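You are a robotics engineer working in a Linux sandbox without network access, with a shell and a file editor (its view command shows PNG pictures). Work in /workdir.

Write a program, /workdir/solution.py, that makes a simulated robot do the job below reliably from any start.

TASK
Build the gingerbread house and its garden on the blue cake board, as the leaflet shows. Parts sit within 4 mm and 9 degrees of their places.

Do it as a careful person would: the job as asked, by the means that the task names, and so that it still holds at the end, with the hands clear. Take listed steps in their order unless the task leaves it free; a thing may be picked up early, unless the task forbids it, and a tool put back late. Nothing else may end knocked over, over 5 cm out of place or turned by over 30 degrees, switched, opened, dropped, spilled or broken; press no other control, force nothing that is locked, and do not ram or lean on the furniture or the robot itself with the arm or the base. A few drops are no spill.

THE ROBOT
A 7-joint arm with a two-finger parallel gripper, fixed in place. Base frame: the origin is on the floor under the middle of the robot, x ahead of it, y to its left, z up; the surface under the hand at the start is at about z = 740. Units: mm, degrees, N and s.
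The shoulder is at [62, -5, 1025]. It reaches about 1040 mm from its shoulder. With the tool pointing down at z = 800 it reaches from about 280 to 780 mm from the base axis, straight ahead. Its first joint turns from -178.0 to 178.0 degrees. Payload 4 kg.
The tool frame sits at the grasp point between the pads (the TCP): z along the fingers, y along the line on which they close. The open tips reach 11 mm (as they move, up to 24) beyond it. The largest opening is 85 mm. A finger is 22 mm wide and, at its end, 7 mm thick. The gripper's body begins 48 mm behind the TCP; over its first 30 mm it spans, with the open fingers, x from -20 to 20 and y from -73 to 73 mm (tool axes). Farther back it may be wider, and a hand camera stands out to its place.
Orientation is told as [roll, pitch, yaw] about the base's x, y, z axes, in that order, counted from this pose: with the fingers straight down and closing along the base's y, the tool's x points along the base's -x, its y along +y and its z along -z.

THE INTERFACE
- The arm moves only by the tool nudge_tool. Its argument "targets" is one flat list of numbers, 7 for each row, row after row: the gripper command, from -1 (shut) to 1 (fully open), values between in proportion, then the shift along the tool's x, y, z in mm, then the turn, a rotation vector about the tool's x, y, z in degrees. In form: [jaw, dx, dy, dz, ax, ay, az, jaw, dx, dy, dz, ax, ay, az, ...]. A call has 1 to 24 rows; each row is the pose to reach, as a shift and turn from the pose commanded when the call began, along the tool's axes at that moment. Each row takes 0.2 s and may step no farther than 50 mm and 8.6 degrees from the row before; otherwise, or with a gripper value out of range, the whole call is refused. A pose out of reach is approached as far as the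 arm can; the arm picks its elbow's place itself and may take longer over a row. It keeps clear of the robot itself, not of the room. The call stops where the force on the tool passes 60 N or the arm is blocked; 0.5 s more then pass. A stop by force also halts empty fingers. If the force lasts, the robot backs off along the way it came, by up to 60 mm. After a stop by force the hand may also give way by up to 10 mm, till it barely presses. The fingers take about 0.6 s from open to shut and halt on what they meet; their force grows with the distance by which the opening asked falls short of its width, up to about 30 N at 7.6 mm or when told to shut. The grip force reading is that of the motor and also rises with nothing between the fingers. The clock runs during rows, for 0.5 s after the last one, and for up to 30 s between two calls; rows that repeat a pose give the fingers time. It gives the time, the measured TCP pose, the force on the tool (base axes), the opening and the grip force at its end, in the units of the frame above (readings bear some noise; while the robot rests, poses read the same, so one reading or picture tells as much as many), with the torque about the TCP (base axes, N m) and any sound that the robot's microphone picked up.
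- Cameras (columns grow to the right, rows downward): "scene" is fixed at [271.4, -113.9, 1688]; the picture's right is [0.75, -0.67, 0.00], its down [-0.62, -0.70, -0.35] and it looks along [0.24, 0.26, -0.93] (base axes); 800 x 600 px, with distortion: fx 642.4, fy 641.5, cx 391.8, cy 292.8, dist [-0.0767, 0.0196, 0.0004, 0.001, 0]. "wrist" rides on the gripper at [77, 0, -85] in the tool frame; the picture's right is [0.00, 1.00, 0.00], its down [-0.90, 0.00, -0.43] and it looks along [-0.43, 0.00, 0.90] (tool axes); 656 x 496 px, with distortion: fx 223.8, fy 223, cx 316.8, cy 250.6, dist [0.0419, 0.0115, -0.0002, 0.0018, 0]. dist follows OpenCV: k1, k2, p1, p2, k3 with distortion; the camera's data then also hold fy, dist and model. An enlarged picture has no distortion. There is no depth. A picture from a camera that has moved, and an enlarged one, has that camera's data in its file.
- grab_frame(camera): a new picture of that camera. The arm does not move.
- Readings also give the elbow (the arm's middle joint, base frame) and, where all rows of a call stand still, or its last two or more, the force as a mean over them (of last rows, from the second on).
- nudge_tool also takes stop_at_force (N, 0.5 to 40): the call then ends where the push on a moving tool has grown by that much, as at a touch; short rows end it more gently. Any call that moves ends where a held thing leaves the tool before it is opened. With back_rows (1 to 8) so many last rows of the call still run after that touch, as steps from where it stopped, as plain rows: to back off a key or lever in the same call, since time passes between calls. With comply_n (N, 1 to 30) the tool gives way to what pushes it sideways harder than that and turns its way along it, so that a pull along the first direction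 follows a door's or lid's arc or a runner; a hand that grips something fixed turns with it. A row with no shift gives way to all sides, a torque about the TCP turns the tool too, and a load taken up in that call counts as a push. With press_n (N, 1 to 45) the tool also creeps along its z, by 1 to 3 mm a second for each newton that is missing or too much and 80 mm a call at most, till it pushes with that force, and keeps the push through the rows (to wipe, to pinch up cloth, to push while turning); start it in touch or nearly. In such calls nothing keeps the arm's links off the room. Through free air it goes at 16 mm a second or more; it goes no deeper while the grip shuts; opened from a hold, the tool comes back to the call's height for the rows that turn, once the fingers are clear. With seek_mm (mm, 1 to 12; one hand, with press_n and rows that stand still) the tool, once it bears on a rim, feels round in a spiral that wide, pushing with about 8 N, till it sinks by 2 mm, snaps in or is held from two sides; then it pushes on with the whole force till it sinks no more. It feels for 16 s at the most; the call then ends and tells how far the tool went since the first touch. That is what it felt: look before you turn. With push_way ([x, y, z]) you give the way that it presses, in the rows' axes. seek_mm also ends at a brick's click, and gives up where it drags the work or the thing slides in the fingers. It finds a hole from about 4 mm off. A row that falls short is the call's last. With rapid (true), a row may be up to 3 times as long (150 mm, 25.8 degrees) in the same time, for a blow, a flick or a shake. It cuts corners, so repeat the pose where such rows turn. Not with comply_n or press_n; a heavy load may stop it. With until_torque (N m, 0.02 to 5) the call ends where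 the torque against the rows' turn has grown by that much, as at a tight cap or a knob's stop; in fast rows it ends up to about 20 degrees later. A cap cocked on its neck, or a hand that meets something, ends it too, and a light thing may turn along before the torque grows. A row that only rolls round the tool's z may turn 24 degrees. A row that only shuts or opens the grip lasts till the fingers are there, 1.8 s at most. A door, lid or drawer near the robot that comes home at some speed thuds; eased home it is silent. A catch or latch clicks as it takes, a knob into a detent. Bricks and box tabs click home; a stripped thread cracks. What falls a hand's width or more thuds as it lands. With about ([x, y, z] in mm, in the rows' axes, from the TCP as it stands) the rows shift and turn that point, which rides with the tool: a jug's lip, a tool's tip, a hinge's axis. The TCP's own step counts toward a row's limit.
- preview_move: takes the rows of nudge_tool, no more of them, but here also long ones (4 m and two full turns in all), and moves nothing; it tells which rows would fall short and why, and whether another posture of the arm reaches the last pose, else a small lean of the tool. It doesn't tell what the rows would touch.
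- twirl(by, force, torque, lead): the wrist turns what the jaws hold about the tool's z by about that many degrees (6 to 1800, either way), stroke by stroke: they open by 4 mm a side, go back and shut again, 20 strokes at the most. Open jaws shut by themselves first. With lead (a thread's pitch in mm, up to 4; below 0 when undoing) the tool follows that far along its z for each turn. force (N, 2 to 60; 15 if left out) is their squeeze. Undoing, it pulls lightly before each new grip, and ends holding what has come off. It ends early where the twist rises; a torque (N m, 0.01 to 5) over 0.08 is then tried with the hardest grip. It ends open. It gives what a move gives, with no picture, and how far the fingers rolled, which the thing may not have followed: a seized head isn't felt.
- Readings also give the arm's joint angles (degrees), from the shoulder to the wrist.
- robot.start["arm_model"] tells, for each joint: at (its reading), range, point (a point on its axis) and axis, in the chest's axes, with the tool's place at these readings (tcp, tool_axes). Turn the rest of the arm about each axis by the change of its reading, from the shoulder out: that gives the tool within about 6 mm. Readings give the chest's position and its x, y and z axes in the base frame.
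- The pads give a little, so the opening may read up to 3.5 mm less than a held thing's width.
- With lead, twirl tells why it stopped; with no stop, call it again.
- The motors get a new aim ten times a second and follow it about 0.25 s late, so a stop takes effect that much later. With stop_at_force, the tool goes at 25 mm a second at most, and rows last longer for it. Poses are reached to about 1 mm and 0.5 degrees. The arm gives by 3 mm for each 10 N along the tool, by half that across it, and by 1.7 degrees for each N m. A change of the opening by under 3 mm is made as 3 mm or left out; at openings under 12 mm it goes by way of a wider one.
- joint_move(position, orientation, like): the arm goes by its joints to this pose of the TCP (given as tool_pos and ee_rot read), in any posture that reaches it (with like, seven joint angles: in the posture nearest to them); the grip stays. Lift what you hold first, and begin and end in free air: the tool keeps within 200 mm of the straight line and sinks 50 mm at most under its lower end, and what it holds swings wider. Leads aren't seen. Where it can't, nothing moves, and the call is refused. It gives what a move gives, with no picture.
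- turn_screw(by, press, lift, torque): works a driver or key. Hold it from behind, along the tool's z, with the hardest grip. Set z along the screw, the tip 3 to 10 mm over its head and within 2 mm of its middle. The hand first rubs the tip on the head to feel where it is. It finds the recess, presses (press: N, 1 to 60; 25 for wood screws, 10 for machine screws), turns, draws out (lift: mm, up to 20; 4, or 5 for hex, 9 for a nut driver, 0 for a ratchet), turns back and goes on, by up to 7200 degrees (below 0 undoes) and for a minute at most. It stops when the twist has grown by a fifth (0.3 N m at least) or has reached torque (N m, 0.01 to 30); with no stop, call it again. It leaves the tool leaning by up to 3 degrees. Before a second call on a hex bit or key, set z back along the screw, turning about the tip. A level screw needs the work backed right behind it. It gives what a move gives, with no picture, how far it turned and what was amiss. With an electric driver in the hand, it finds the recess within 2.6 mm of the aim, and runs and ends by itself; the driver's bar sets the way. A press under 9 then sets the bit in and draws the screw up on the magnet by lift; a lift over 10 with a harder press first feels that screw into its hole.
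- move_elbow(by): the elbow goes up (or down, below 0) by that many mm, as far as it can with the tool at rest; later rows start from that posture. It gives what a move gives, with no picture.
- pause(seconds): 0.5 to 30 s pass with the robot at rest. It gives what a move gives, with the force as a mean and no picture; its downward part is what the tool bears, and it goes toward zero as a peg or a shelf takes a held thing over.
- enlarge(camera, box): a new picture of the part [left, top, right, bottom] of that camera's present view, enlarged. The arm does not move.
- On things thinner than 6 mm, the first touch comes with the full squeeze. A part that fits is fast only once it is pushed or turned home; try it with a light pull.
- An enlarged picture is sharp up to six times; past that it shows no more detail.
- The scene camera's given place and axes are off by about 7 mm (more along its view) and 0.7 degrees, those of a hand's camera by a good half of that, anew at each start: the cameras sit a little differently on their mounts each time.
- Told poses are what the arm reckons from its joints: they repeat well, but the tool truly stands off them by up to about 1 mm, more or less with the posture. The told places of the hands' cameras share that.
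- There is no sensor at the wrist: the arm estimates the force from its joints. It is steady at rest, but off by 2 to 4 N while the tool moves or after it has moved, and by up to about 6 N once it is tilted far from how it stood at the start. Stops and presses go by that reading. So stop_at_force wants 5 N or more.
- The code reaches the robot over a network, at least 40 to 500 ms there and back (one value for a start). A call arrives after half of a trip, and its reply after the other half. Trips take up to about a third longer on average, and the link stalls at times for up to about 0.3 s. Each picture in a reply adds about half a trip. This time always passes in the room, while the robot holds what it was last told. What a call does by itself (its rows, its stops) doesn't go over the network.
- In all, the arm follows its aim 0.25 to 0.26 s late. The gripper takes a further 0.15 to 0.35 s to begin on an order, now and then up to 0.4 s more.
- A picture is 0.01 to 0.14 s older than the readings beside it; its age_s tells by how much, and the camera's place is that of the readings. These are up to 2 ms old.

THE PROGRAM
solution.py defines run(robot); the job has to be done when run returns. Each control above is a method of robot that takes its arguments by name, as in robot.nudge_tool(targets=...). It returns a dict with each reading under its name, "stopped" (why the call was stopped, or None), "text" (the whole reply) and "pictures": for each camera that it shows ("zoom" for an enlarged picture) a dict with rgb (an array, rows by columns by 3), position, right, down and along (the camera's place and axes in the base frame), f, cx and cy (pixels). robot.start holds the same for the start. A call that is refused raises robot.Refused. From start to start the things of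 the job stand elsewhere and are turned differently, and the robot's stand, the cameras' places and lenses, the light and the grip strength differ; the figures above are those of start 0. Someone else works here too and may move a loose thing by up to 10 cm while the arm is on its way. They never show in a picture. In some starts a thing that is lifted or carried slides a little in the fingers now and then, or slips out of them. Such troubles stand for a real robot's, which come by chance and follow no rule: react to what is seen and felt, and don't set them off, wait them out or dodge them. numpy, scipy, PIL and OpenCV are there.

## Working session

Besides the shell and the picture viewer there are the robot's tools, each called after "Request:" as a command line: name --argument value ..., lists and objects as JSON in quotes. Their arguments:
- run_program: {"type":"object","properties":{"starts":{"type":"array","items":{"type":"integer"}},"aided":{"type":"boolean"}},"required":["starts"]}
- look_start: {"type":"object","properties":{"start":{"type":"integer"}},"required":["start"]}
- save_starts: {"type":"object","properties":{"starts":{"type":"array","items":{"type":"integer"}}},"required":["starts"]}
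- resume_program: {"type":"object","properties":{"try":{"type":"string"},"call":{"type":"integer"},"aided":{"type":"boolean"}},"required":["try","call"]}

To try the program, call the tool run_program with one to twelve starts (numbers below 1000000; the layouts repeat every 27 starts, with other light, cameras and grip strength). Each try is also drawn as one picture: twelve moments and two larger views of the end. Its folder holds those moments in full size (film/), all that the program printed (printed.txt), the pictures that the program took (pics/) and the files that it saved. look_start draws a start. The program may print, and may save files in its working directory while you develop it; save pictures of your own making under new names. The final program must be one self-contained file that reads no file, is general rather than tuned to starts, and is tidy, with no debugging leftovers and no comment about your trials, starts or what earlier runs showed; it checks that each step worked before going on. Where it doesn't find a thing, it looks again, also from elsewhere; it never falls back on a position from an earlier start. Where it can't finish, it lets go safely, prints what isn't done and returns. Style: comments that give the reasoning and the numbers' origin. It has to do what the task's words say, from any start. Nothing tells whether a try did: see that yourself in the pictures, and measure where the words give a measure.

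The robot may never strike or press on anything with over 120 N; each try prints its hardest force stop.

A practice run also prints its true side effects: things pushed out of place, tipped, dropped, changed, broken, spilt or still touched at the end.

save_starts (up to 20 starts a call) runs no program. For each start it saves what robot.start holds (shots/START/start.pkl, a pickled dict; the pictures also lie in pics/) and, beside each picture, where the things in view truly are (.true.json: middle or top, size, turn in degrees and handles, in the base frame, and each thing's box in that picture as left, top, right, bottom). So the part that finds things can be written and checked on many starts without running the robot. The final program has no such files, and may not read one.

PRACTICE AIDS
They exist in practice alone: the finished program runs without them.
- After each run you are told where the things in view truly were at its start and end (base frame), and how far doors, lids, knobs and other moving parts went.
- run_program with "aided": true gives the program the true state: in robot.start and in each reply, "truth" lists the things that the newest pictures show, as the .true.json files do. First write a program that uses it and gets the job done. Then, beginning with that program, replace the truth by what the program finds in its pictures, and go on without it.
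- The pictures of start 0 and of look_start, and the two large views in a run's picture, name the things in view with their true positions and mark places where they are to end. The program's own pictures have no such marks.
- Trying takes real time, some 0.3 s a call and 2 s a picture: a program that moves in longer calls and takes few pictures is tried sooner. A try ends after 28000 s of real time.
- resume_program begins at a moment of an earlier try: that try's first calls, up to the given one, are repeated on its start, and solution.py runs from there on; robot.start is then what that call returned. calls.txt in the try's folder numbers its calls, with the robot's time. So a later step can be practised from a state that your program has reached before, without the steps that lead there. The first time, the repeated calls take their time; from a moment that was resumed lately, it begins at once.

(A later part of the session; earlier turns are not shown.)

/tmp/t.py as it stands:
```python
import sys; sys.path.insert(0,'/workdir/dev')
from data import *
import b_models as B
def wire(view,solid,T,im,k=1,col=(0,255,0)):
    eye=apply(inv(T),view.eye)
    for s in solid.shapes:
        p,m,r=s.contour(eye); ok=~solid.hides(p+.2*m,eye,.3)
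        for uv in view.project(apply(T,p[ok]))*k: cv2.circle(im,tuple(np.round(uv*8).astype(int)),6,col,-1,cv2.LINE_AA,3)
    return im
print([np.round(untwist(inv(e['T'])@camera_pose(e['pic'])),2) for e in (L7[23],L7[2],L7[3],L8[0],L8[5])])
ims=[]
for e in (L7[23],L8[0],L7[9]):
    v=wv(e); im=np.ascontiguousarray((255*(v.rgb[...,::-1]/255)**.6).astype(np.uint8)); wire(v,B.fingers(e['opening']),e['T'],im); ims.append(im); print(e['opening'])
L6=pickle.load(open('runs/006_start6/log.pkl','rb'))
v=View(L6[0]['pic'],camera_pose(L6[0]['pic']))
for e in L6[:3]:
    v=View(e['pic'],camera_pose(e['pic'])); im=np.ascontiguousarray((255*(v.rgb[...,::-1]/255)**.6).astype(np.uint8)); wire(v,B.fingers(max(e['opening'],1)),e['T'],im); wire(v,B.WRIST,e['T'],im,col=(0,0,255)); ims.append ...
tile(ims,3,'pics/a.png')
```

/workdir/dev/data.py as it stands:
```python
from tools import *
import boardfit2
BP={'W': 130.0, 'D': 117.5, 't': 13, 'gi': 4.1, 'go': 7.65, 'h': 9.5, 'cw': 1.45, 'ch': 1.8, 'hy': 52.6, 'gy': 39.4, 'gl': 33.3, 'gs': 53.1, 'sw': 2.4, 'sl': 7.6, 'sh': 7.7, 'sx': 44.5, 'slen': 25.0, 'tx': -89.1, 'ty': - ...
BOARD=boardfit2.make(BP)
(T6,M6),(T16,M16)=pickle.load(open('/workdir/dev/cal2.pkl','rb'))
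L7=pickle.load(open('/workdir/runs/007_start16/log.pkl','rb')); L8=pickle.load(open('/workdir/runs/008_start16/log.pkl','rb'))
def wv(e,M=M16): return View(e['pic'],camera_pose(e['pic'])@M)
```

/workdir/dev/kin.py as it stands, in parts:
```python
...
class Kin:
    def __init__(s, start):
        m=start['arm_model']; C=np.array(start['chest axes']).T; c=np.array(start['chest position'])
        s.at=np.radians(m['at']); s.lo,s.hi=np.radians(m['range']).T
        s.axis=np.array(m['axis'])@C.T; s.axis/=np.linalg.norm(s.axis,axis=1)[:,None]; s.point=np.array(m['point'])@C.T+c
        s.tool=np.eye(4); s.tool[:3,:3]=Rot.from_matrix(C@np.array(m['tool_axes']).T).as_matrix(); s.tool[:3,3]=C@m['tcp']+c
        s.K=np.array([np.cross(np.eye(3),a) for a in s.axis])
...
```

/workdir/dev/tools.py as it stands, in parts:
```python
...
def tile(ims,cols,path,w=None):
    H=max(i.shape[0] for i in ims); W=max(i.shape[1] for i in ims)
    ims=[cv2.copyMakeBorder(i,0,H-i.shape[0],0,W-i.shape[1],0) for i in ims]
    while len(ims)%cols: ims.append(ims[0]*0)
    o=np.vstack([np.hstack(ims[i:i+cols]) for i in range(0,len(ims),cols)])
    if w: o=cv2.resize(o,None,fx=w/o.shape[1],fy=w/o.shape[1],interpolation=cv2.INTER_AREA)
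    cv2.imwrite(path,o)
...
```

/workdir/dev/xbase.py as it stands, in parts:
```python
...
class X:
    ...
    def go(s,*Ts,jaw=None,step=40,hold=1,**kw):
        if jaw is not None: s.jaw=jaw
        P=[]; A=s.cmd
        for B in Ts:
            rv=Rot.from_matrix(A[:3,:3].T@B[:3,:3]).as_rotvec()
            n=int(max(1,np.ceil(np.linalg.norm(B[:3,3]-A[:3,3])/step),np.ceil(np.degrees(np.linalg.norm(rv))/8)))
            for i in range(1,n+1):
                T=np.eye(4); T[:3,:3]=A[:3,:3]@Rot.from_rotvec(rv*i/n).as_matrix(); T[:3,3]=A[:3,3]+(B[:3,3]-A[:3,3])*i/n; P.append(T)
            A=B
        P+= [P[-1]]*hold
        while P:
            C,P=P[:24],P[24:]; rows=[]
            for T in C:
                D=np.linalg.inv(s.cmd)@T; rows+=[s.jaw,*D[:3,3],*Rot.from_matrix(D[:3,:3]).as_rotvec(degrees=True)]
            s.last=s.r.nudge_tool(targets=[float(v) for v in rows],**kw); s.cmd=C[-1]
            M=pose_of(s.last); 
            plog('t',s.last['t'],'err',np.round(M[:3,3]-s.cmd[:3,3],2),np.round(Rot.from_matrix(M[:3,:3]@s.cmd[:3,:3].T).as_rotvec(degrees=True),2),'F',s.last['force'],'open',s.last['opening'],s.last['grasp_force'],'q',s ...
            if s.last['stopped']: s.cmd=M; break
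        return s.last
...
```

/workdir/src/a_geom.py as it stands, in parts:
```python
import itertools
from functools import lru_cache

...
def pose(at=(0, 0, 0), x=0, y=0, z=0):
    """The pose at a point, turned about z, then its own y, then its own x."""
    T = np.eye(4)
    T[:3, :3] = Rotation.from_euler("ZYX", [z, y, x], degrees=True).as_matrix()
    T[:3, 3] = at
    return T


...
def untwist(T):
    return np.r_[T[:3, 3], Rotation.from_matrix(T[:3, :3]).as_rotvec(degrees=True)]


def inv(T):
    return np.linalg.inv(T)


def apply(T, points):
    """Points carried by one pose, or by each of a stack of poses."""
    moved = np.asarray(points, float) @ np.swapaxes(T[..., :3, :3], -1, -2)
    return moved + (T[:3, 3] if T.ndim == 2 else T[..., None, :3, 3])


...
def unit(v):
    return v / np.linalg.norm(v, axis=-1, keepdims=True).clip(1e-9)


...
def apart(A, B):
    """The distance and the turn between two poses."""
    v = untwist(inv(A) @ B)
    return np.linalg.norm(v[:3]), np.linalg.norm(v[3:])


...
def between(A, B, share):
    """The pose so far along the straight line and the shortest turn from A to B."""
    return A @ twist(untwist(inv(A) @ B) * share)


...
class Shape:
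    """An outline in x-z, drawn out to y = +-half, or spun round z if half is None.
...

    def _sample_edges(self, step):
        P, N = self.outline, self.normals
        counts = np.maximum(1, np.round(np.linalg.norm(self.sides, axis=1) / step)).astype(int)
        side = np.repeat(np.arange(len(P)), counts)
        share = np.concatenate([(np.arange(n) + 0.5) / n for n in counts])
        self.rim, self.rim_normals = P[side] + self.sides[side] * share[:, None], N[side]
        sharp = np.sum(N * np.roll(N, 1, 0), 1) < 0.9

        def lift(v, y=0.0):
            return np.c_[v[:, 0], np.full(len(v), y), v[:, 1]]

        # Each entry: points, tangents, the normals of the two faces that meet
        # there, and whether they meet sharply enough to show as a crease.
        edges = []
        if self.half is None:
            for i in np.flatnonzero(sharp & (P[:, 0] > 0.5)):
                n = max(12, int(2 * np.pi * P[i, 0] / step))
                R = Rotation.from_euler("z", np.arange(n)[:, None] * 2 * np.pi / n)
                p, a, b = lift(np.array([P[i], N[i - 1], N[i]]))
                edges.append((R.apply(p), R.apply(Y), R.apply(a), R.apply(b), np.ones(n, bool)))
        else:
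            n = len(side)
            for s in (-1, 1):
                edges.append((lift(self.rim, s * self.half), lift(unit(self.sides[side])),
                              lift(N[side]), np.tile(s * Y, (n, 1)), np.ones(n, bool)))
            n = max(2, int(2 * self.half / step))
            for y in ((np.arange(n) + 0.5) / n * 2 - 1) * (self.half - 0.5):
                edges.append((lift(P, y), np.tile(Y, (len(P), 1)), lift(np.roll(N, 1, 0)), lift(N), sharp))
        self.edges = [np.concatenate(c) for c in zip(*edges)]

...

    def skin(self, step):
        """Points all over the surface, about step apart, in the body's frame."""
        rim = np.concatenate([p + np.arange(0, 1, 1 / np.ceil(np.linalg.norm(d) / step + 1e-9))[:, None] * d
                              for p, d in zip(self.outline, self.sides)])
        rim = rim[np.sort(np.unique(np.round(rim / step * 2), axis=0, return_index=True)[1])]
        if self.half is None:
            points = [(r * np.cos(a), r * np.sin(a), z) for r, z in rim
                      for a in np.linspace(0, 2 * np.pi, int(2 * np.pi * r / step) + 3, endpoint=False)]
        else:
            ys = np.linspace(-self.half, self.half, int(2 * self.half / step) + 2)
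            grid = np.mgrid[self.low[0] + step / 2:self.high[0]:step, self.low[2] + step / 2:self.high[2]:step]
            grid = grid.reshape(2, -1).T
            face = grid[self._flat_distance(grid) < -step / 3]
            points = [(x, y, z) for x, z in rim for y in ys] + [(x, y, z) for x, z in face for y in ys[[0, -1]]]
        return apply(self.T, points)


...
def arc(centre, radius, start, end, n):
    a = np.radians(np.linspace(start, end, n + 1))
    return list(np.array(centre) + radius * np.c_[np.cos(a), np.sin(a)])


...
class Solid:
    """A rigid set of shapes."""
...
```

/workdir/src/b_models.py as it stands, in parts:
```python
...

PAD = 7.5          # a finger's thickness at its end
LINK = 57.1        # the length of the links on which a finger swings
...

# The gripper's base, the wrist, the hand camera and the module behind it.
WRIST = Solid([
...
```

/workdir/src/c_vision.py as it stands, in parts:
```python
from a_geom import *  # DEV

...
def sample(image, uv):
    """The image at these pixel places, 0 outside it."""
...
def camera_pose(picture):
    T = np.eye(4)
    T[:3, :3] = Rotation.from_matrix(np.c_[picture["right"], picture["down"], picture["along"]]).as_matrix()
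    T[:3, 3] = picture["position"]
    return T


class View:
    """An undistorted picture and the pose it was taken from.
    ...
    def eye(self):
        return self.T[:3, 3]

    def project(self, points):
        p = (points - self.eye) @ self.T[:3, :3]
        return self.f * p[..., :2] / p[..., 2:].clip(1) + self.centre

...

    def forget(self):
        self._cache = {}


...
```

View /workdir/pics/a.png

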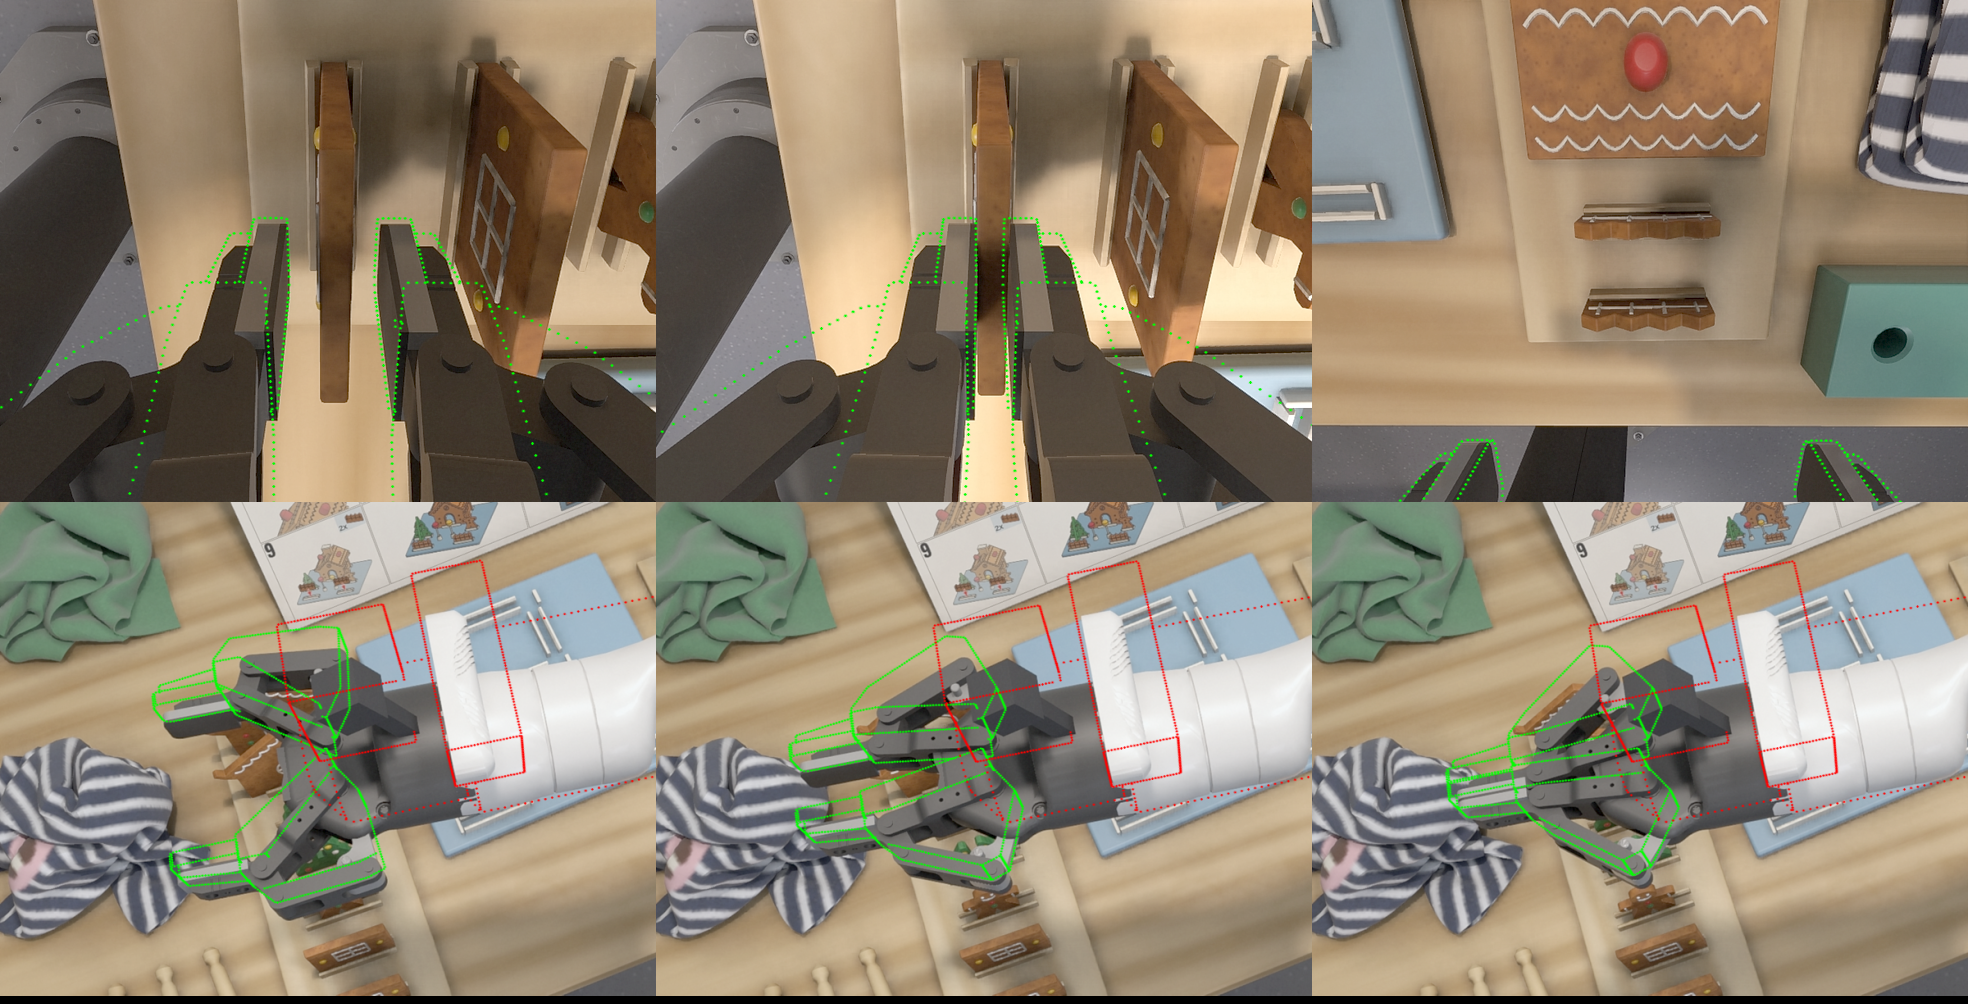

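```bash
cd /workdir && python - <<'EOF'
import re
s=open('src/b_models.py').read()
a=s.index('PAD = 7.5'); b=s.index("# The gripper's base")
s=s[:a]+'''PAD = 7.0          # a finger's thickness at its end
LINK = 57.1        # the length of the links on which a finger swings


def tip(opening):
    """How far the finger tips reach past the TCP: 11 mm when open, 24 when shut."""
    return 0.94 * np.sqrt(LINK ** 2 - (opening / 2 - 5.2) ** 2) - 29.6


def link(a, b, radius):
    """The outline of a bar with round ends."""
    way = np.degrees(np.arctan2(b[1] - a[1], b[0] - a[0]))
    return arc(a, radius, way + 90, way + 270, 4) + arc(b, radius, way - 90, way + 90, 4)


@lru_cache(maxsize=None)
def fingers(opening):
    """Both fingers with their four-bar linkages, in the tool frame."""
    y, z = opening / 2, tip(opening)
    swing = 33.4 - np.degrees(np.arcsin((y - 5.2) / LINK))
    knee = arc((30.6, -83.1), 31.8, swing, swing, 1)[0]
    pad = [(-11, z - 37.5), (11, z - 37.5), *arc((7, z - 4), 4, 0, 90, 3), *arc((-7, z - 4), 4, 90, 180, 3)]
    back = [(y + 5, z - 5), (y + 13, z - 5), (y + 15, z - 36), (y + 27, z - 45), (y + 25, z - 56), (y + 5, z - 46)]
    bars = ((back, 7.5), (link((y + 7.8, z - 44.4), (12.7, -76.6), 6.5), 18.5),
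            (link((y + 25.7, z - 50.9), knee, 6.5), 13.5), (link(knee, (30.6, -83.1), 8), 13.5))
    shapes = []
    for side in (-1, 1):
        shapes.append(Shape(pad, PAD / 2, None, pose((0, side * (y + PAD / 2), 0))))
        shapes += [Shape(outline, half, None, pose(z=90 * side)) for outline, half in bars]
    return Solid(shapes)


'''+s[b:]
open('src/b_models.py','w').write(s)
EOF
sed -i 's/^for e in L6\[:3\]/for e in []/' /tmp/t.py && python /tmp/t.py; python -c "
import pickle
s=pickle.load(open('/workdir/shots/4/start.pkl','rb')); print(s['arm_model']); p=s['pictures']['wrist']; print({k:v for k,v in p.items() if k!='rgb'}, s['tool_pos'],s['ee_rot'],s['joint angles'])
import numpy as np
for i in range(27):
    s=pickle.load(open(f'/workdir/shots/{i}/start.pkl','rb')); print(i,np.round(s['tool_pos']),np.round(s['ee_rot']),np.round(s['joint angles']),np.round(s['chest position']), round(s['pictures']['wrist']['f']))
"
```

```text
[array([ 76.9 ,   0.27, -84.3 , -20.  , -19.93,  88.48]), array([ 76.88,  -0.07, -84.64, -20.02, -20.04,  88.4 ]), array([ 76.89,  -0.51, -84.07, -20.04, -20.04,  88.41]), array([ 77.  ,   0.37, -84.2 , -20.01, -19.92,  88.47]), array([ 76.85,   0.33, -84.53, -19.97, -19.95,  88.5 ])]
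21.6
6.8
85.3
{'at': [54.01, 20.82, -3.74, 89.0, 1.34, 70.07, 121.93], 'range': [[-175.0, 175.0], [-126.0, 126.0], [-175.0, 175.0], [2.0, 145.0], [-175.0, 175.0], [-117.0, 117.0], [-175.0, 175.0]], 'point': [[60.0, 0.0, -128.4], [64.3, -3.2, 0.0], [113.4, 53.6, 196.6], [152.0, 117.5, 393.4], [250.6, 287.3, 323.1], [303.3, 371.9, 287.3], [303.3, 372.5, 119.8]], 'axis': [[0.0, 0.0, 1.0], [-0.8092, 0.5876, 0.0], [-0.2088, -0.2876, -0.9347], [-0.8432, 0.537, 0.0232], [-0.4989, -0.7979, 0.3382], [-0.8477, 0.5305, 0.0011], [-0.0005, -0.0029, 1.0]], 'slides': [False, False, False, False, False, False, False], 'tcp': [303.3, 372.9, -22.2], 'tool_axes': [[-1.0, 0.0018, -0.0005], [0.0018, 1.0, 0.0029], [0.0005, 0.0029, -1.0]]}
{'position': array([ 227.1,  372.9, 1087. ]), 'right': array([0.0027, 1.    , 0.0044]), 'down': array([ 0.902 , -0.0043,  0.4318]), 'along': array([ 0.4318,  0.0029, -0.902 ]), 'f': 223.8, 'cx': 316.8, 'cy': 250.6, 'fy': 223.0, 'dist': array([ 0.0419,  0.0115, -0.0002,  0.0018,  0.    ]), 'model': 'radial', 'age_s': 0.033} [303.8, 372.8, 1002.7] [0.2, 0.0, -0.1] [54.0, 20.8, -3.7, 89.0, 1.3, 70.1, 121.9]
0 [ 478.  258. 1023.] [0. 0. 0.] [ 22.  27. -16.  76.   7.  77. 142.] [  -0.    0. 1025.] 224
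1 [ 255.  359. 1075.] [0. 0. 0.] [ 60.  14.  -1.  85.   0.  81. 118.] [  -0.   -0. 1025.] 224
2 [ 428.  168. 1030.] [0. 0. 0.] [ -3.  18. -37.  92.  11.  74. 144.] [   0.   -0. 1025.] 224
3 [ 513.  180. 1003.] [0. 0. 0.] [ -1.  31. -38.  79.  19.  76. 142.] [   0.   -0. 1025.] 224
4 [ 304.  373. 1003.] [ 0.  0. -0.] [ 54.  21.  -4.  89.   1.  70. 122.] [  -0.    0. 1025.] 224
5 [-77. 460. 996.] [0. 0. 0.] [ 95.  27. -18.  82.   8.  72.  66.] [   0.   -0. 1025.] 224
6 [ 450.  -93. 1041.] [-0.  0.  0.] [  20.   16.   43.   93.  -11.   76. -154.] [  -0.    0. 1025.] 224
7 [ 473.  267. 1007.] [0. 0. 0.] [ 22.  28. -18.  78.   8.  75. 140.] [   0.   -0. 1025.] 224
8 [ 456.  -62. 1058.] [ 0. -0. -0.] [118. -45.  80.  91.  44.  96. 143.] [  -0.   -0. 1025.] 224
9 [308. 294. 986.] [0. 0. 0.] [ 44.  14.  -6. 102.   2.  64. 128.] [   0.    0. 1025.] 224
10 [ -39.  458. 1045.] [0. 0. 0.] [ 94.  23. -12.  78.   5.  79.  74.] [  -0.   -0. 1025.] 224
11 [ 441.  277. 1059.] [ 0.  0. -0.] [ 27.  23. -14.  76.   5.  82. 140.] [   0.    0. 1025.] 224
12 [ 543.  -19. 1000.] [ 0. -0. -0.] [  24.   30.   44.   83.  -20.   76. -160.] [  -0.    0. 1025.] 224
13 [ 452.  -80. 1042.] [ 0.  0. -0.] [  14.   14.   34.   93.   -8.   75. -160.] [  -0.   -0. 1025.] 224
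14 [ 455.   65. 1068.] [0. 0. 0.] [-34.  24. -64.  87.  21.  83. 149.] [   0.    0. 1025.] 224
15 [ 332.  318. 1075.] [0. 0. 0.] [ 49.  15.  -0.  84.   0.  81. 131.] [   0.    0. 1025.] 224
16 [ 420. -187. 1073.] [0. 0. 0.] [  -3.   14.   33.   87.   -8.   81. -144.] [   0.    0. 1025.] 224
17 [ -95.  364. 1034.] [0. 0. 0.] [ 77.  19. -48.  93.  15.  75.  52.] [  -0.   -0. 1025.] 224
18 [ 292.  355. 1075.] [0. 0. 0.] [ 56.  16.  -1.  83.   0.  82. 123.] [  -0.   -0. 1025.] 224
19 [ 452.  -86. 1076.] [0. 0. 0.] [   2.   12.   19.   87.   -4.   81. -163.] [   0.    0. 1025.] 224
20 [496. 141. 996.] [0. 0. 0.] [-14.  31. -51.  86.  25.  74. 140.] [   0.   -0. 1025.] 224
21 [ 161.  430. 1045.] [-0. -0.  0.] [ 73.  19.  -5.  84.   2.  77. 102.] [   0.    0. 1025.] 224
22 [ 456.  -60. 1077.] [0. 0. 0.] [119. -44.  79.  88.  43.  99. 144.] [   0.   -0. 1025.] 224
23 [ 482.  252. 1041.] [ 0.  0. -0.] [ 19.  27. -20.  74.   9.  81. 142.] [  -0.    0. 1025.] 224
24 [ 140.  438. 1008.] [0. 0. 0.] [ 80.  20.   0.  88.   0.  71. 100.] [   0.    0. 1025.] 224
25 [ 295.  352. 1042.] [ 0.  0. -0.] [ 55.  16.  -1.  88.   0.  76. 124.] [   0.   -0. 1025.] 224
26 [ 422.  116. 1087.] [-0. -0.  0.] [-25.  16. -57.  87.  14.  84. 148.] [  -0.    0. 1025.] 224
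```

View /workdir/pics/a.png

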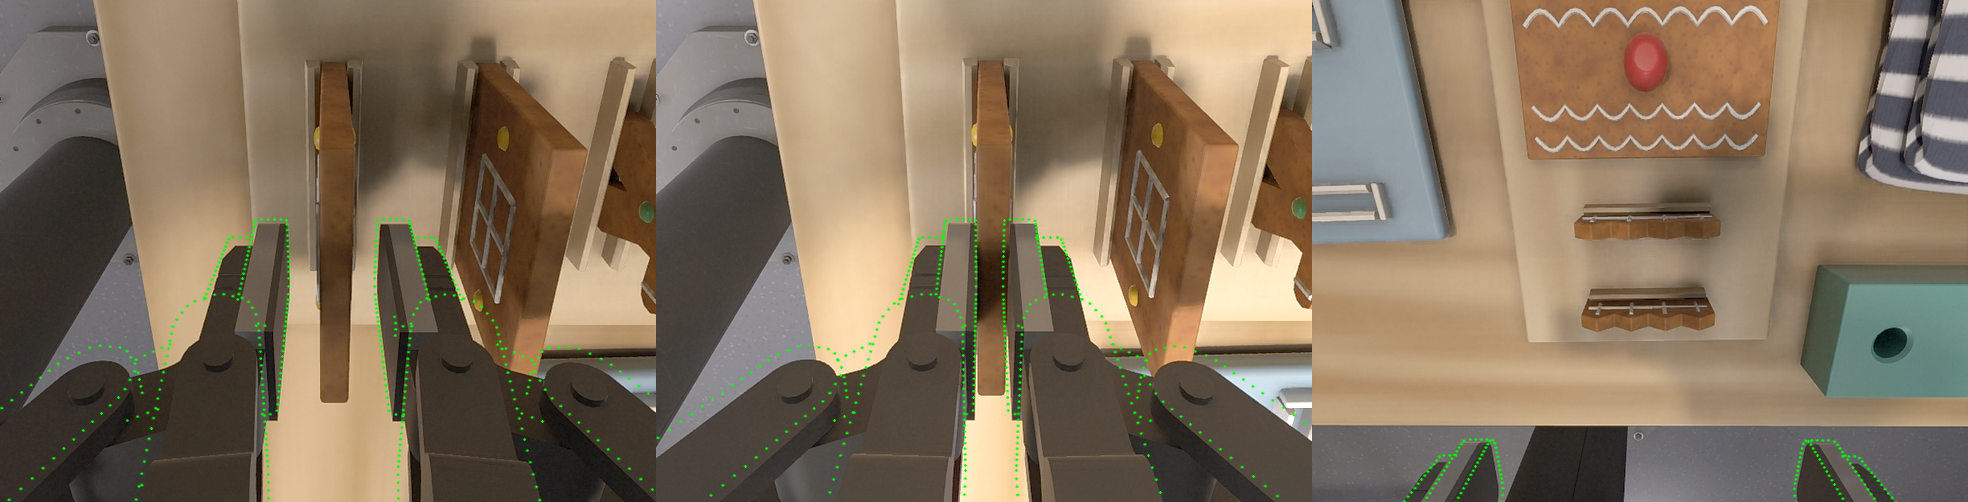

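```bash
cd /workdir && cat >> src/a_geom.py <<'EOF'

    @lru_cache(maxsize=None)
    def patches(self, count):
        """So many points spread evenly over the surface, with their normals and colours."""
        points, colours = self.skin(max(1.0, self.radius / 40))
        chosen = np.random.default_rng(0).permutation(len(points))[:count]
        points = points[chosen]
        slope = [self.distance(points + 0.6 * way, 3) - self.distance(points - 0.6 * way, 3) for way in (X, Y, Z)]
        return points, unit(np.transpose(slope)), colours[chosen]


def joined(things):
    """One solid made of several (solid, pose) pairs."""
    return Solid([s.moved(T) for solid, T in things for s in solid.shapes])
EOF
python - <<'EOF'
s=open('/workdir/src/a_geom.py').read()
s=s.replace('''    def _sample_edges(self, step):''','''    def moved(self, T):
        other = copy.copy(self)
        other.T, other.back, other.corners = T @ self.T, inv(T @ self.T), apply(T, self.corners)
        return other

    def _sample_edges(self, step):''')
s=s.replace('import itertools\n','import copy\nimport itertools\n')
s=s.replace('''    def skin(self, step):
        """Points all over the surface, about step apart, in the body's frame."""''','''    def facets(self):
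        """Flat polygons that together cover the shape from any side, in the body's frame."""
        if self.half is None:
            rings = [[(r * c, r * s, z) for r, z in self.outline] for c, s in arc((0, 0), 1, 0, 180, 8)]
            return [apply(self.T, ring + [(-x, -y, z) for x, y, z in ring[::-1]]) for ring in rings]
        a, b = (apply(self.T, np.insert(self.outline, 1, y, 1)) for y in (-self.half, self.half))
        return [a, b, *np.stack([a, np.roll(a, 1, 0), np.roll(b, 1, 0), b], 1)]

    def skin(self, step):
        """Points all over the surface, about step apart, in the body's frame."""''')
open('/workdir/src/a_geom.py','w').write(s)
s=open('/workdir/src/c_vision.py').read()
s=s.replace('from a_geom import *  # DEV','from b_models import *  # DEV')
s=s.replace('''    def forget(self):''','''    def cover(self, things, colour=None):
        """The pixels covered by these things, or by their shapes of one colour."""
        mask = np.zeros(self.rgb.shape[:2], np.uint8)
        for solid, T in things:
            for shape in solid.shapes:
                if colour in (None, shape.colour):
                    drawn = [self.project(apply(T, facet)).clip(-9000, 9000) for facet in shape.facets()]
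                    if shape.half is None:
                        drawn = [cv2.convexHull(np.concatenate(drawn).astype(np.float32))]
                    for polygon in drawn:
                        cv2.fillPoly(mask, [np.round(polygon).astype(np.int32)], 1)
        return mask

    def forget(self):''')
s+='''

# ------------------------------------------------------------------ searching pictures for a solid

class Clues:
    """Where some views show each colour, apart from what known things account for."""

    def __init__(self, views, known=()):
        self.views, self.known, self.maps = views, known, {}

    def map(self, view, colour, blur):
        """+1 where the view has the colour, -1 where it hasn't and 0 where that tells
        nothing, smoothed over blur mm at the height of the work."""
        key = (id(view), colour, blur)
        if key not in self.maps:
            scale = view.f / max(60, view.eye[2] - TABLE_TOP - 30)
            if blur:
                self.maps[key] = cv2.GaussianBlur(self.map(view, colour, 0), (0, 0), blur * scale)
            else:
                taken = view.cover(self.known, colour) | view.cover(view.screens)
                taken = cv2.dilate(taken, np.ones((int(2 * scale) * 2 + 1,) * 2, np.uint8))
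                self.maps[key] = (2 * view.colour(colour) - 1) * (1 - taken)
        return self.maps[key]

    def spots(self, colour, points, blur, count):
        """Those of the points at which the views agree best on this colour."""
        votes = np.array([sample(self.map(v, colour, blur), v.project(points)) for v in self.views])
        total = votes.sum(0) / np.sqrt(np.abs(votes).sum(0) + 1)
        best = np.argsort(-total)[:count]
        return points[best[total[best] > 0]]

    def likeness(self, solid, poses, blur, count=160):
        """For each pose, how well the solid's colours would cover those of the views.
        Each patch counts by the area that it turns to the camera."""
        points, normals, colours = solid.patches(count)
        total = np.zeros(len(poses))
        for first in range(0, len(poses), 4000):
            T = poses[first:first + 4000]
            for view in self.views:
                C = (inv(view.T) @ T).astype(np.float32)
                p = points.astype(np.float32) @ np.swapaxes(C[:, :3, :3], 1, 2) + C[:, None, :3, 3]
                uv = view.f * p[..., :2] / p[..., 2:].clip(1) + view.centre.astype(np.float32)
                way = -np.einsum("nji,nj->ni", C[:, :3, :3], unit(C[:, :3, 3]))
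                facing = (way @ normals.T).clip(0)
                for colour in set(colours):
                    i = colours == colour
                    shown = sample(self.map(view, colour, blur), uv[:, i])
                    total[first:first + 4000] += np.sum(shown * facing[:, i], 1)
        return total / len(points)

    def hunt(self, solid, poses, spread, keep=5, count=160):
        """The likeliest few poses of a solid, climbing from the best of those given.

        spread tells how far the given ones lie apart: shifts along, and turns
        about, the base's axes. Steps and smoothing shrink together.
        """
        if not len(poses):
            return []
        blur = max(1.0, 0.6 * spread[0])
        poses = distinct(solid, poses, self.likeness(solid, poses, blur, count), 4 * keep)
        random = np.random.default_rng(0)
        for share in (0.7, 0.5, 0.5, 0.3, 0.3, 0.15, 0.15):
            steps = random.normal(size=(len(poses), 40, 6)) * np.array(spread) * share
            steps[:, 0] = 0
            tries = np.repeat(poses[:, None], 40, 1)
            middles = apply(poses, [solid.middle])
            R = Rotation.from_rotvec(steps[..., 3:].reshape(-1, 3), degrees=True).as_matrix().reshape(-1, 40, 3, 3)
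            tries[..., :3, :3] = R @ tries[..., :3, :3]
            tries[..., :3, 3] = middles + steps[..., :3] - tries[..., :3, :3] @ solid.middle
            scores = self.likeness(solid, tries.reshape(-1, 4, 4), max(1.0, blur * share), 3 * count).reshape(-1, 40)
            poses = tries[np.arange(len(poses)), scores.argmax(1)]
        return list(distinct(solid, poses, scores.max(1), keep))


def distinct(solid, poses, scores, count):
    """The best poses, without those that nearly repeat a better one."""
    poses = poses[np.argsort(-scores)[:3000]]
    marks = apply(poses, [solid.middle, solid.middle + solid.radius * Z, solid.middle + solid.radius * X])
    chosen, free = [], np.ones(len(poses), bool)
    while free.any() and len(chosen) < count:
        chosen.append(free.argmax())
        free &= np.linalg.norm(marks - marks[chosen[-1]], axis=2).max(1) > 0.4 * solid.radius
    return poses[chosen]


def grid(centre, reach, step, levels):
    """Points step apart within reach of a centre, at each of the given heights."""
    xy = np.mgrid[-reach:reach:step, -reach:reach:step].reshape(2, -1).T
    xy = xy[np.linalg.norm(xy, axis=1) < reach] + centre[:2]
    return np.concatenate([np.c_[xy, np.full(len(xy), z)] for z in levels])


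def spun(anchor, places, turn, stances=(np.eye(4),)):
    """All the poses with a solid's point anchor at one of the places: in each of the
    stances and at headings turn degrees apart."""
    turns = np.array([pose(z=yaw) @ S @ pose(-np.array(anchor)) for S in stances for yaw in np.arange(0, 360, turn)])
    poses = np.repeat(turns[None], len(places), 0)
    poses[..., :3, 3] += np.reshape(places, (-1, 1, 3))
    return poses.reshape(-1, 4, 4)
'''
open('/workdir/src/c_vision.py','w').write(s)
EOF
cat > src/d_arm.py <<'EOF'
from c_vision import *  # DEV

# ------------------------------------------------------------------ the arm

DOWN = pose(y=180)     # the tool's axes when its told orientation is zero


class Setback(Exception):
    """A step didn't go as planned; the job can go on after another look."""


class Chain:
    """The arm's kinematics, from the model that the robot gives at the start."""

    def __init__(self, start):
        model = start["arm_model"]
        chest = np.eye(4)
        chest[:3, :3], chest[:3, 3] = np.transpose(start["chest axes"]), start["chest position"]
        self.at = np.radians(model["at"])
        # Some room is kept to each limit, as the robot picks its elbow's place itself.
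        self.low, self.high = (np.radians(model["range"]) + np.radians([8, -8])).T
        self.axes, self.points = unit(np.array(model["axis"]) @ chest[:3, :3].T), apply(chest, model["point"])
        self.tool = np.eye(4)
        self.tool[:3, :3] = Rotation.from_matrix(chest[:3, :3] @ np.transpose(model["tool_axes"])).as_matrix()
        self.tool[:3, 3] = apply(chest, model["tcp"])
        self.shoulder = np.r_[self.points[0, :2], self.points[1, 2]]
        self.crossers = np.array([np.cross(np.eye(3), axis) for axis in self.axes])

    def forward(self, q):
        """For rows of joint angles: the tool's poses, and each joint's axis and a point on it."""
        R, t = np.tile(np.eye(3), (len(q), 1, 1)), np.zeros((len(q), 3))
        axes, points = np.empty((2, len(q), 7, 3))
        for j, K in enumerate(self.crossers):
            axes[:, j], points[:, j] = R @ self.axes[j], R @ self.points[j] + t
            turn = (q[:, j] - self.at[j])[:, None, None]
            R = R @ (np.eye(3) + np.sin(turn) * K + (1 - np.cos(turn)) * (K @ K))
            t = points[:, j] - R @ self.points[j]
        T = np.tile(np.eye(4), (len(q), 1, 1))
        T[:, :3, :3], T[:, :3, 3] = R @ self.tool[:3, :3], R @ self.tool[:3, 3] + t
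        return T, axes, points

    def stretch(self, T):
        """How far beyond its comfortable range each pose takes the wrist: within 715 mm
        of the shoulder (the straight arm has 735) and 260 mm clear of the robot's axis."""
        wrist = T[..., :3, 3] - WRIST_LENGTH * T[..., :3, 2]
        return np.maximum(np.linalg.norm(wrist - self.shoulder, axis=-1) - 715,
                          260 - np.linalg.norm(wrist[..., :2], axis=-1))

    def solve(self, T):
        """Joint angles with the elbow up for each pose, and whether they reach it with
        the last joint 25 degrees or more from the end of its turn."""
        T = np.reshape(T, (-1, 4, 4))
        wrist = T[:, :3, 3] - WRIST_LENGTH * T[:, :3, 2] - self.shoulder
        q = np.tile(np.radians([0, 35, 0, 75, 0, 70, 0]), (len(T), 1))
        q[:, 0] = np.arctan2(wrist[:, 1], wrist[:, 0])
        for k in range(30):
            F, axes, points = self.forward(q)
            if k == 0:
                D = np.swapaxes(F[:, :3, :3], 1, 2) @ T[:, :3, :3]
                q[:, 6] = -np.arctan2(D[:, 1, 0] - D[:, 0, 1], D[:, 0, 0] + D[:, 1, 1])
                continue
            # 300 mm of shift weigh as much as a radian of turn.
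            turn = Rotation.from_matrix(T[:, :3, :3] @ np.swapaxes(F[:, :3, :3], 1, 2)).as_rotvec()
            error = np.c_[(T[:, :3, 3] - F[:, :3, 3]) / 300, turn][..., None]
            J = np.concatenate([np.cross(axes, F[:, None, :3, 3] - points) / 300, axes], 2)
            drift = np.zeros((len(T), 7, 1))
            drift[:, 2, 0] = -0.3 * q[:, 2] * (k < 22)
            Jt = np.swapaxes(J, 1, 2)
            step = (drift + J @ np.linalg.solve(Jt @ J + 1e-3 * np.eye(6), error - Jt @ drift))[..., 0]
            q += step * np.minimum(1, 0.4 / np.abs(step).max(1, keepdims=True).clip(1e-9))
            q[:, :6] = q[:, :6].clip(self.low[:6], self.high[:6])
            q[:, 6] = (q[:, 6] + np.pi) % (2 * np.pi) - np.pi
        reached = np.linalg.norm(error[..., 0], axis=1) * 300 < 1
        return q, reached & (np.abs(q[:, 6]) < np.radians(150)) & (self.stretch(T) < 0)


class Arm:
    """The robot's controls, and what it last told of itself."""

    def __init__(self, robot):
        self.robot, self.chain = robot, Chain(robot.start)
        self.note(robot.start)
        self.asked = min(85.0, self.opening)
        self.lens = robot.start["pictures"]["wrist"]
        self.told_camera = inv(self.T) @ camera_pose(self.lens)
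        self.mount, self.cast = np.eye(4), np.zeros(2)

    @property
    def camera(self):
        """The hand camera's true pose in the tool frame."""
        return self.told_camera @ self.mount

    def note(self, reply):
        roll, pitch, yaw = reply["ee_rot"]
        self.T = pose(reply["tool_pos"], roll, pitch, yaw) @ DOWN
        self.q = np.radians(reply["joint angles"])
        self.opening, self.squeeze = reply["opening"], reply["grasp_force"]
        self.stopped = reply.get("stopped")
        log("   arm", reply)  # DEV

    def send(self, poses, **options):
        """Rows count from the commanded pose. Taking them from the measured one instead
        also makes up for the steady error between the two."""
        rows = [[2 * self.asked / 85 - 1, *untwist(inv(self.T) @ T)] for T in poses]
        self.note(self.robot.nudge_tool(targets=np.ravel(rows).tolist(), **options))

    def follow(self, path, stride=40, **options):
        """Go through the poses in straight lines, at most stride mm and 7.5 degrees a row."""
        path = [self.T, *path]
        spans = [max(d / stride, a / 7.5, 1e-6) for d, a in map(apart, path, path[1:])]
        ends = np.r_[0, np.cumsum(spans)]
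        # The first and last rows are half as long, so as not to jolt what is held.
        rows = int(np.ceil(ends[-1])) + 1
        marks = np.r_[(np.arange(rows - 1) + 0.5) / (rows - 1), 1, 1] * ends[-1]
        legs = np.searchsorted(ends[1:-1], marks)
        poses = [between(path[i], path[i + 1], (mark - ends[i]) / spans[i]) for i, mark in zip(legs, marks)]
        for batch in np.array_split(poses, -(-len(poses) // 24)):
            self.send(batch, **options)
            if self.stopped:
                raise Setback(f"the arm was stopped: {self.stopped}")
            distance, turn = apart(self.T, batch[-1])
            if distance > 6 or turn > 1:
                raise Setback("the arm fell short of its aim")

    def settle(self, T):
        """Take out what is left of the error, as far as a few small moves can."""
        for _ in range(3):
            distance, turn = apart(self.T, T)
            if distance < 0.2 and turn < 0.12:
                return
            self.follow([T], 10)

    def swing(self, T):
        """Go to a pose by the joints, ending with the elbow up. For free air only."""
        angles = Rotation.from_matrix((T @ DOWN)[:3, :3]).as_euler("xyz", degrees=True)
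        like = np.degrees(self.chain.solve(T)[0][0])
        self.note(self.robot.joint_move(position=T[:3, 3].tolist(), orientation=angles.tolist(), like=like.tolist()))

    def jaw(self, opening):
        self.asked = float(np.clip(opening, 0, 85))
        self.send([self.T])

    def pinch(self, width):
        """Close on a thing of this width with about 3 N; False if it isn't what was expected.

        Gingerbread snaps under the 20 N that come once the opening asked is a millimetre
        under its width, so the ask creeps down in steps. Changes of under 3 mm aren't
        made as asked, so the fingers open again between steps.
        """
        for short in (0.1, 0.45, 0.6, 0.7, 0.8, 0.9):
            self.jaw(width - short)
            log("pinch", width, short, self.opening, self.squeeze)  # DEV
            if self.opening > width + 0.5 and self.squeeze > 1.5:
                return False
            if self.squeeze > (2.5 if short < 0.85 else 1.0) and short > 0.2:
                return True
            self.jaw(width + 6)
        return False

    def look(self, points, margin=10):
        """An enlarged hand picture of the part of the view that holds these points."""
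        lens = self.lens
        p = apply(inv(self.T @ self.camera), points)
        p = p[:, :2] / p[:, 2:].clip(20)
        p *= 1 + lens["dist"][0] * np.sum(p ** 2, 1, keepdims=True).clip(0, 3)
        uv = p * lens["f"] + (lens["cx"], lens["cy"])
        size = np.array(lens["rgb"].shape[1::-1])
        low, high = (uv.min(0) - margin).clip(0, size), (uv.max(0) + margin).clip(0, size)
        half = size / 2 * np.clip(((high - low) / size).max(), 1 / 5, 1)
        middle = ((low + high) / 2).clip(half, size - half)
        box = np.r_[middle - half, middle + half].round().astype(int)
        picture = self.robot.enlarge(camera="wrist", box=box.tolist())["pictures"]["zoom"]
        told = camera_pose(picture)
        hand = fingers(round(max(self.opening, 1)))
        view = View(picture, told @ self.mount, self.cast, [(hand, told @ inv(self.told_camera))])
        record(view, picture, self)  # DEV
        return view
EOF
```

```text
(no output)
```

```bash
cd /workdir && ls runs/010_start23 runs/010_start23/pics | head -30; df -h /workdir | tail -1; du -sh runs; head -c 600 runs/010_start23/calls.txt; python - <<'EOF'
import re
s=open('/workdir/src/d_arm.py').read()
a=s.index('    def follow('); b=s.index('    def settle(')
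s=s[:a]+'''    def follow(self, path, stride=40, **options):
        """Go through the poses in straight lines, at most stride mm and 7.5 degrees a row."""
        poses = [self.T]
        for B in path:
            A = poses[-1]
            distance, turn = apart(A, B)
            rows = int(max(distance / stride, turn / 7.5)) + 1
            poses += [between(A, B, (k + 1) / rows) for k in range(rows)]
        # The first and last steps are halved, so as not to jolt what is held.
        poses[0] = between(poses[0], poses[1], 0.5)
        poses[-1:] = [between(poses[-2], poses[-1], 0.7), poses[-1], poses[-1]]
        for batch in np.array_split(poses, -(-len(poses) // 24)):
            self.send(batch, **options)
            if self.stopped:
                raise Setback(f"the arm was stopped: {self.stopped}")
            distance, turn = apart(self.T, batch[-1])
            if distance > 8 or turn > 1.5:
                raise Setback("the arm fell short of its aim")

'''+s[b:]
open('/workdir/src/d_arm.py','w').write(s)
EOF
```

```text
runs/010_start23:
calls.txt
film
film.png
log.pkl
log.txt
pics
printed.txt
solution.py
v

runs/010_start23/pics:
000_scene.json
000_scene.png
000_wrist.json
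000_wrist.png
048_zoom.json
048_zoom.png
070_zoom.json
070_zoom.png
088_zoom.json
088_zoom.png
102_zoom.json
102_zoom.png
124_zoom.json
124_zoom.png
/dev/vda        252G  1.8G   80G   3% /
279M	runs
1 1.6 s nudge_tool
2 5.7 s joint_move
3 6.5 s nudge_tool
4 7.6 s nudge_tool
5 9.2 s pause
6 10.2 s nudge_tool
7 11.3 s nudge_tool
8 12.9 s pause
9 13.9 s nudge_tool
10 15.1 s nudge_tool
11 16.6 s pause
12 17.8 s nudge_tool
13 19.2 s nudge_tool
14 20.8 s pause
15 21.9 s nudge_tool
16 23.1 s nudge_tool
17 24.7 s pause
18 26.0 s nudge_tool
19 27.3 s nudge_tool
20 28.9 s pause
21 30.0 s nudge_tool
22 31.2 s nudge_tool
23 32.8 s pause
24 33.8 s nudge_tool
25 35.0 s nudge_tool
26 36.5 s pause
27 37.7 s nudge_tool
28 38.7 s nudge_tool
29 40.3 s pause
30 43.7 s nudge_tool
31 45.2 s nudge_tool
32 46.6 
```

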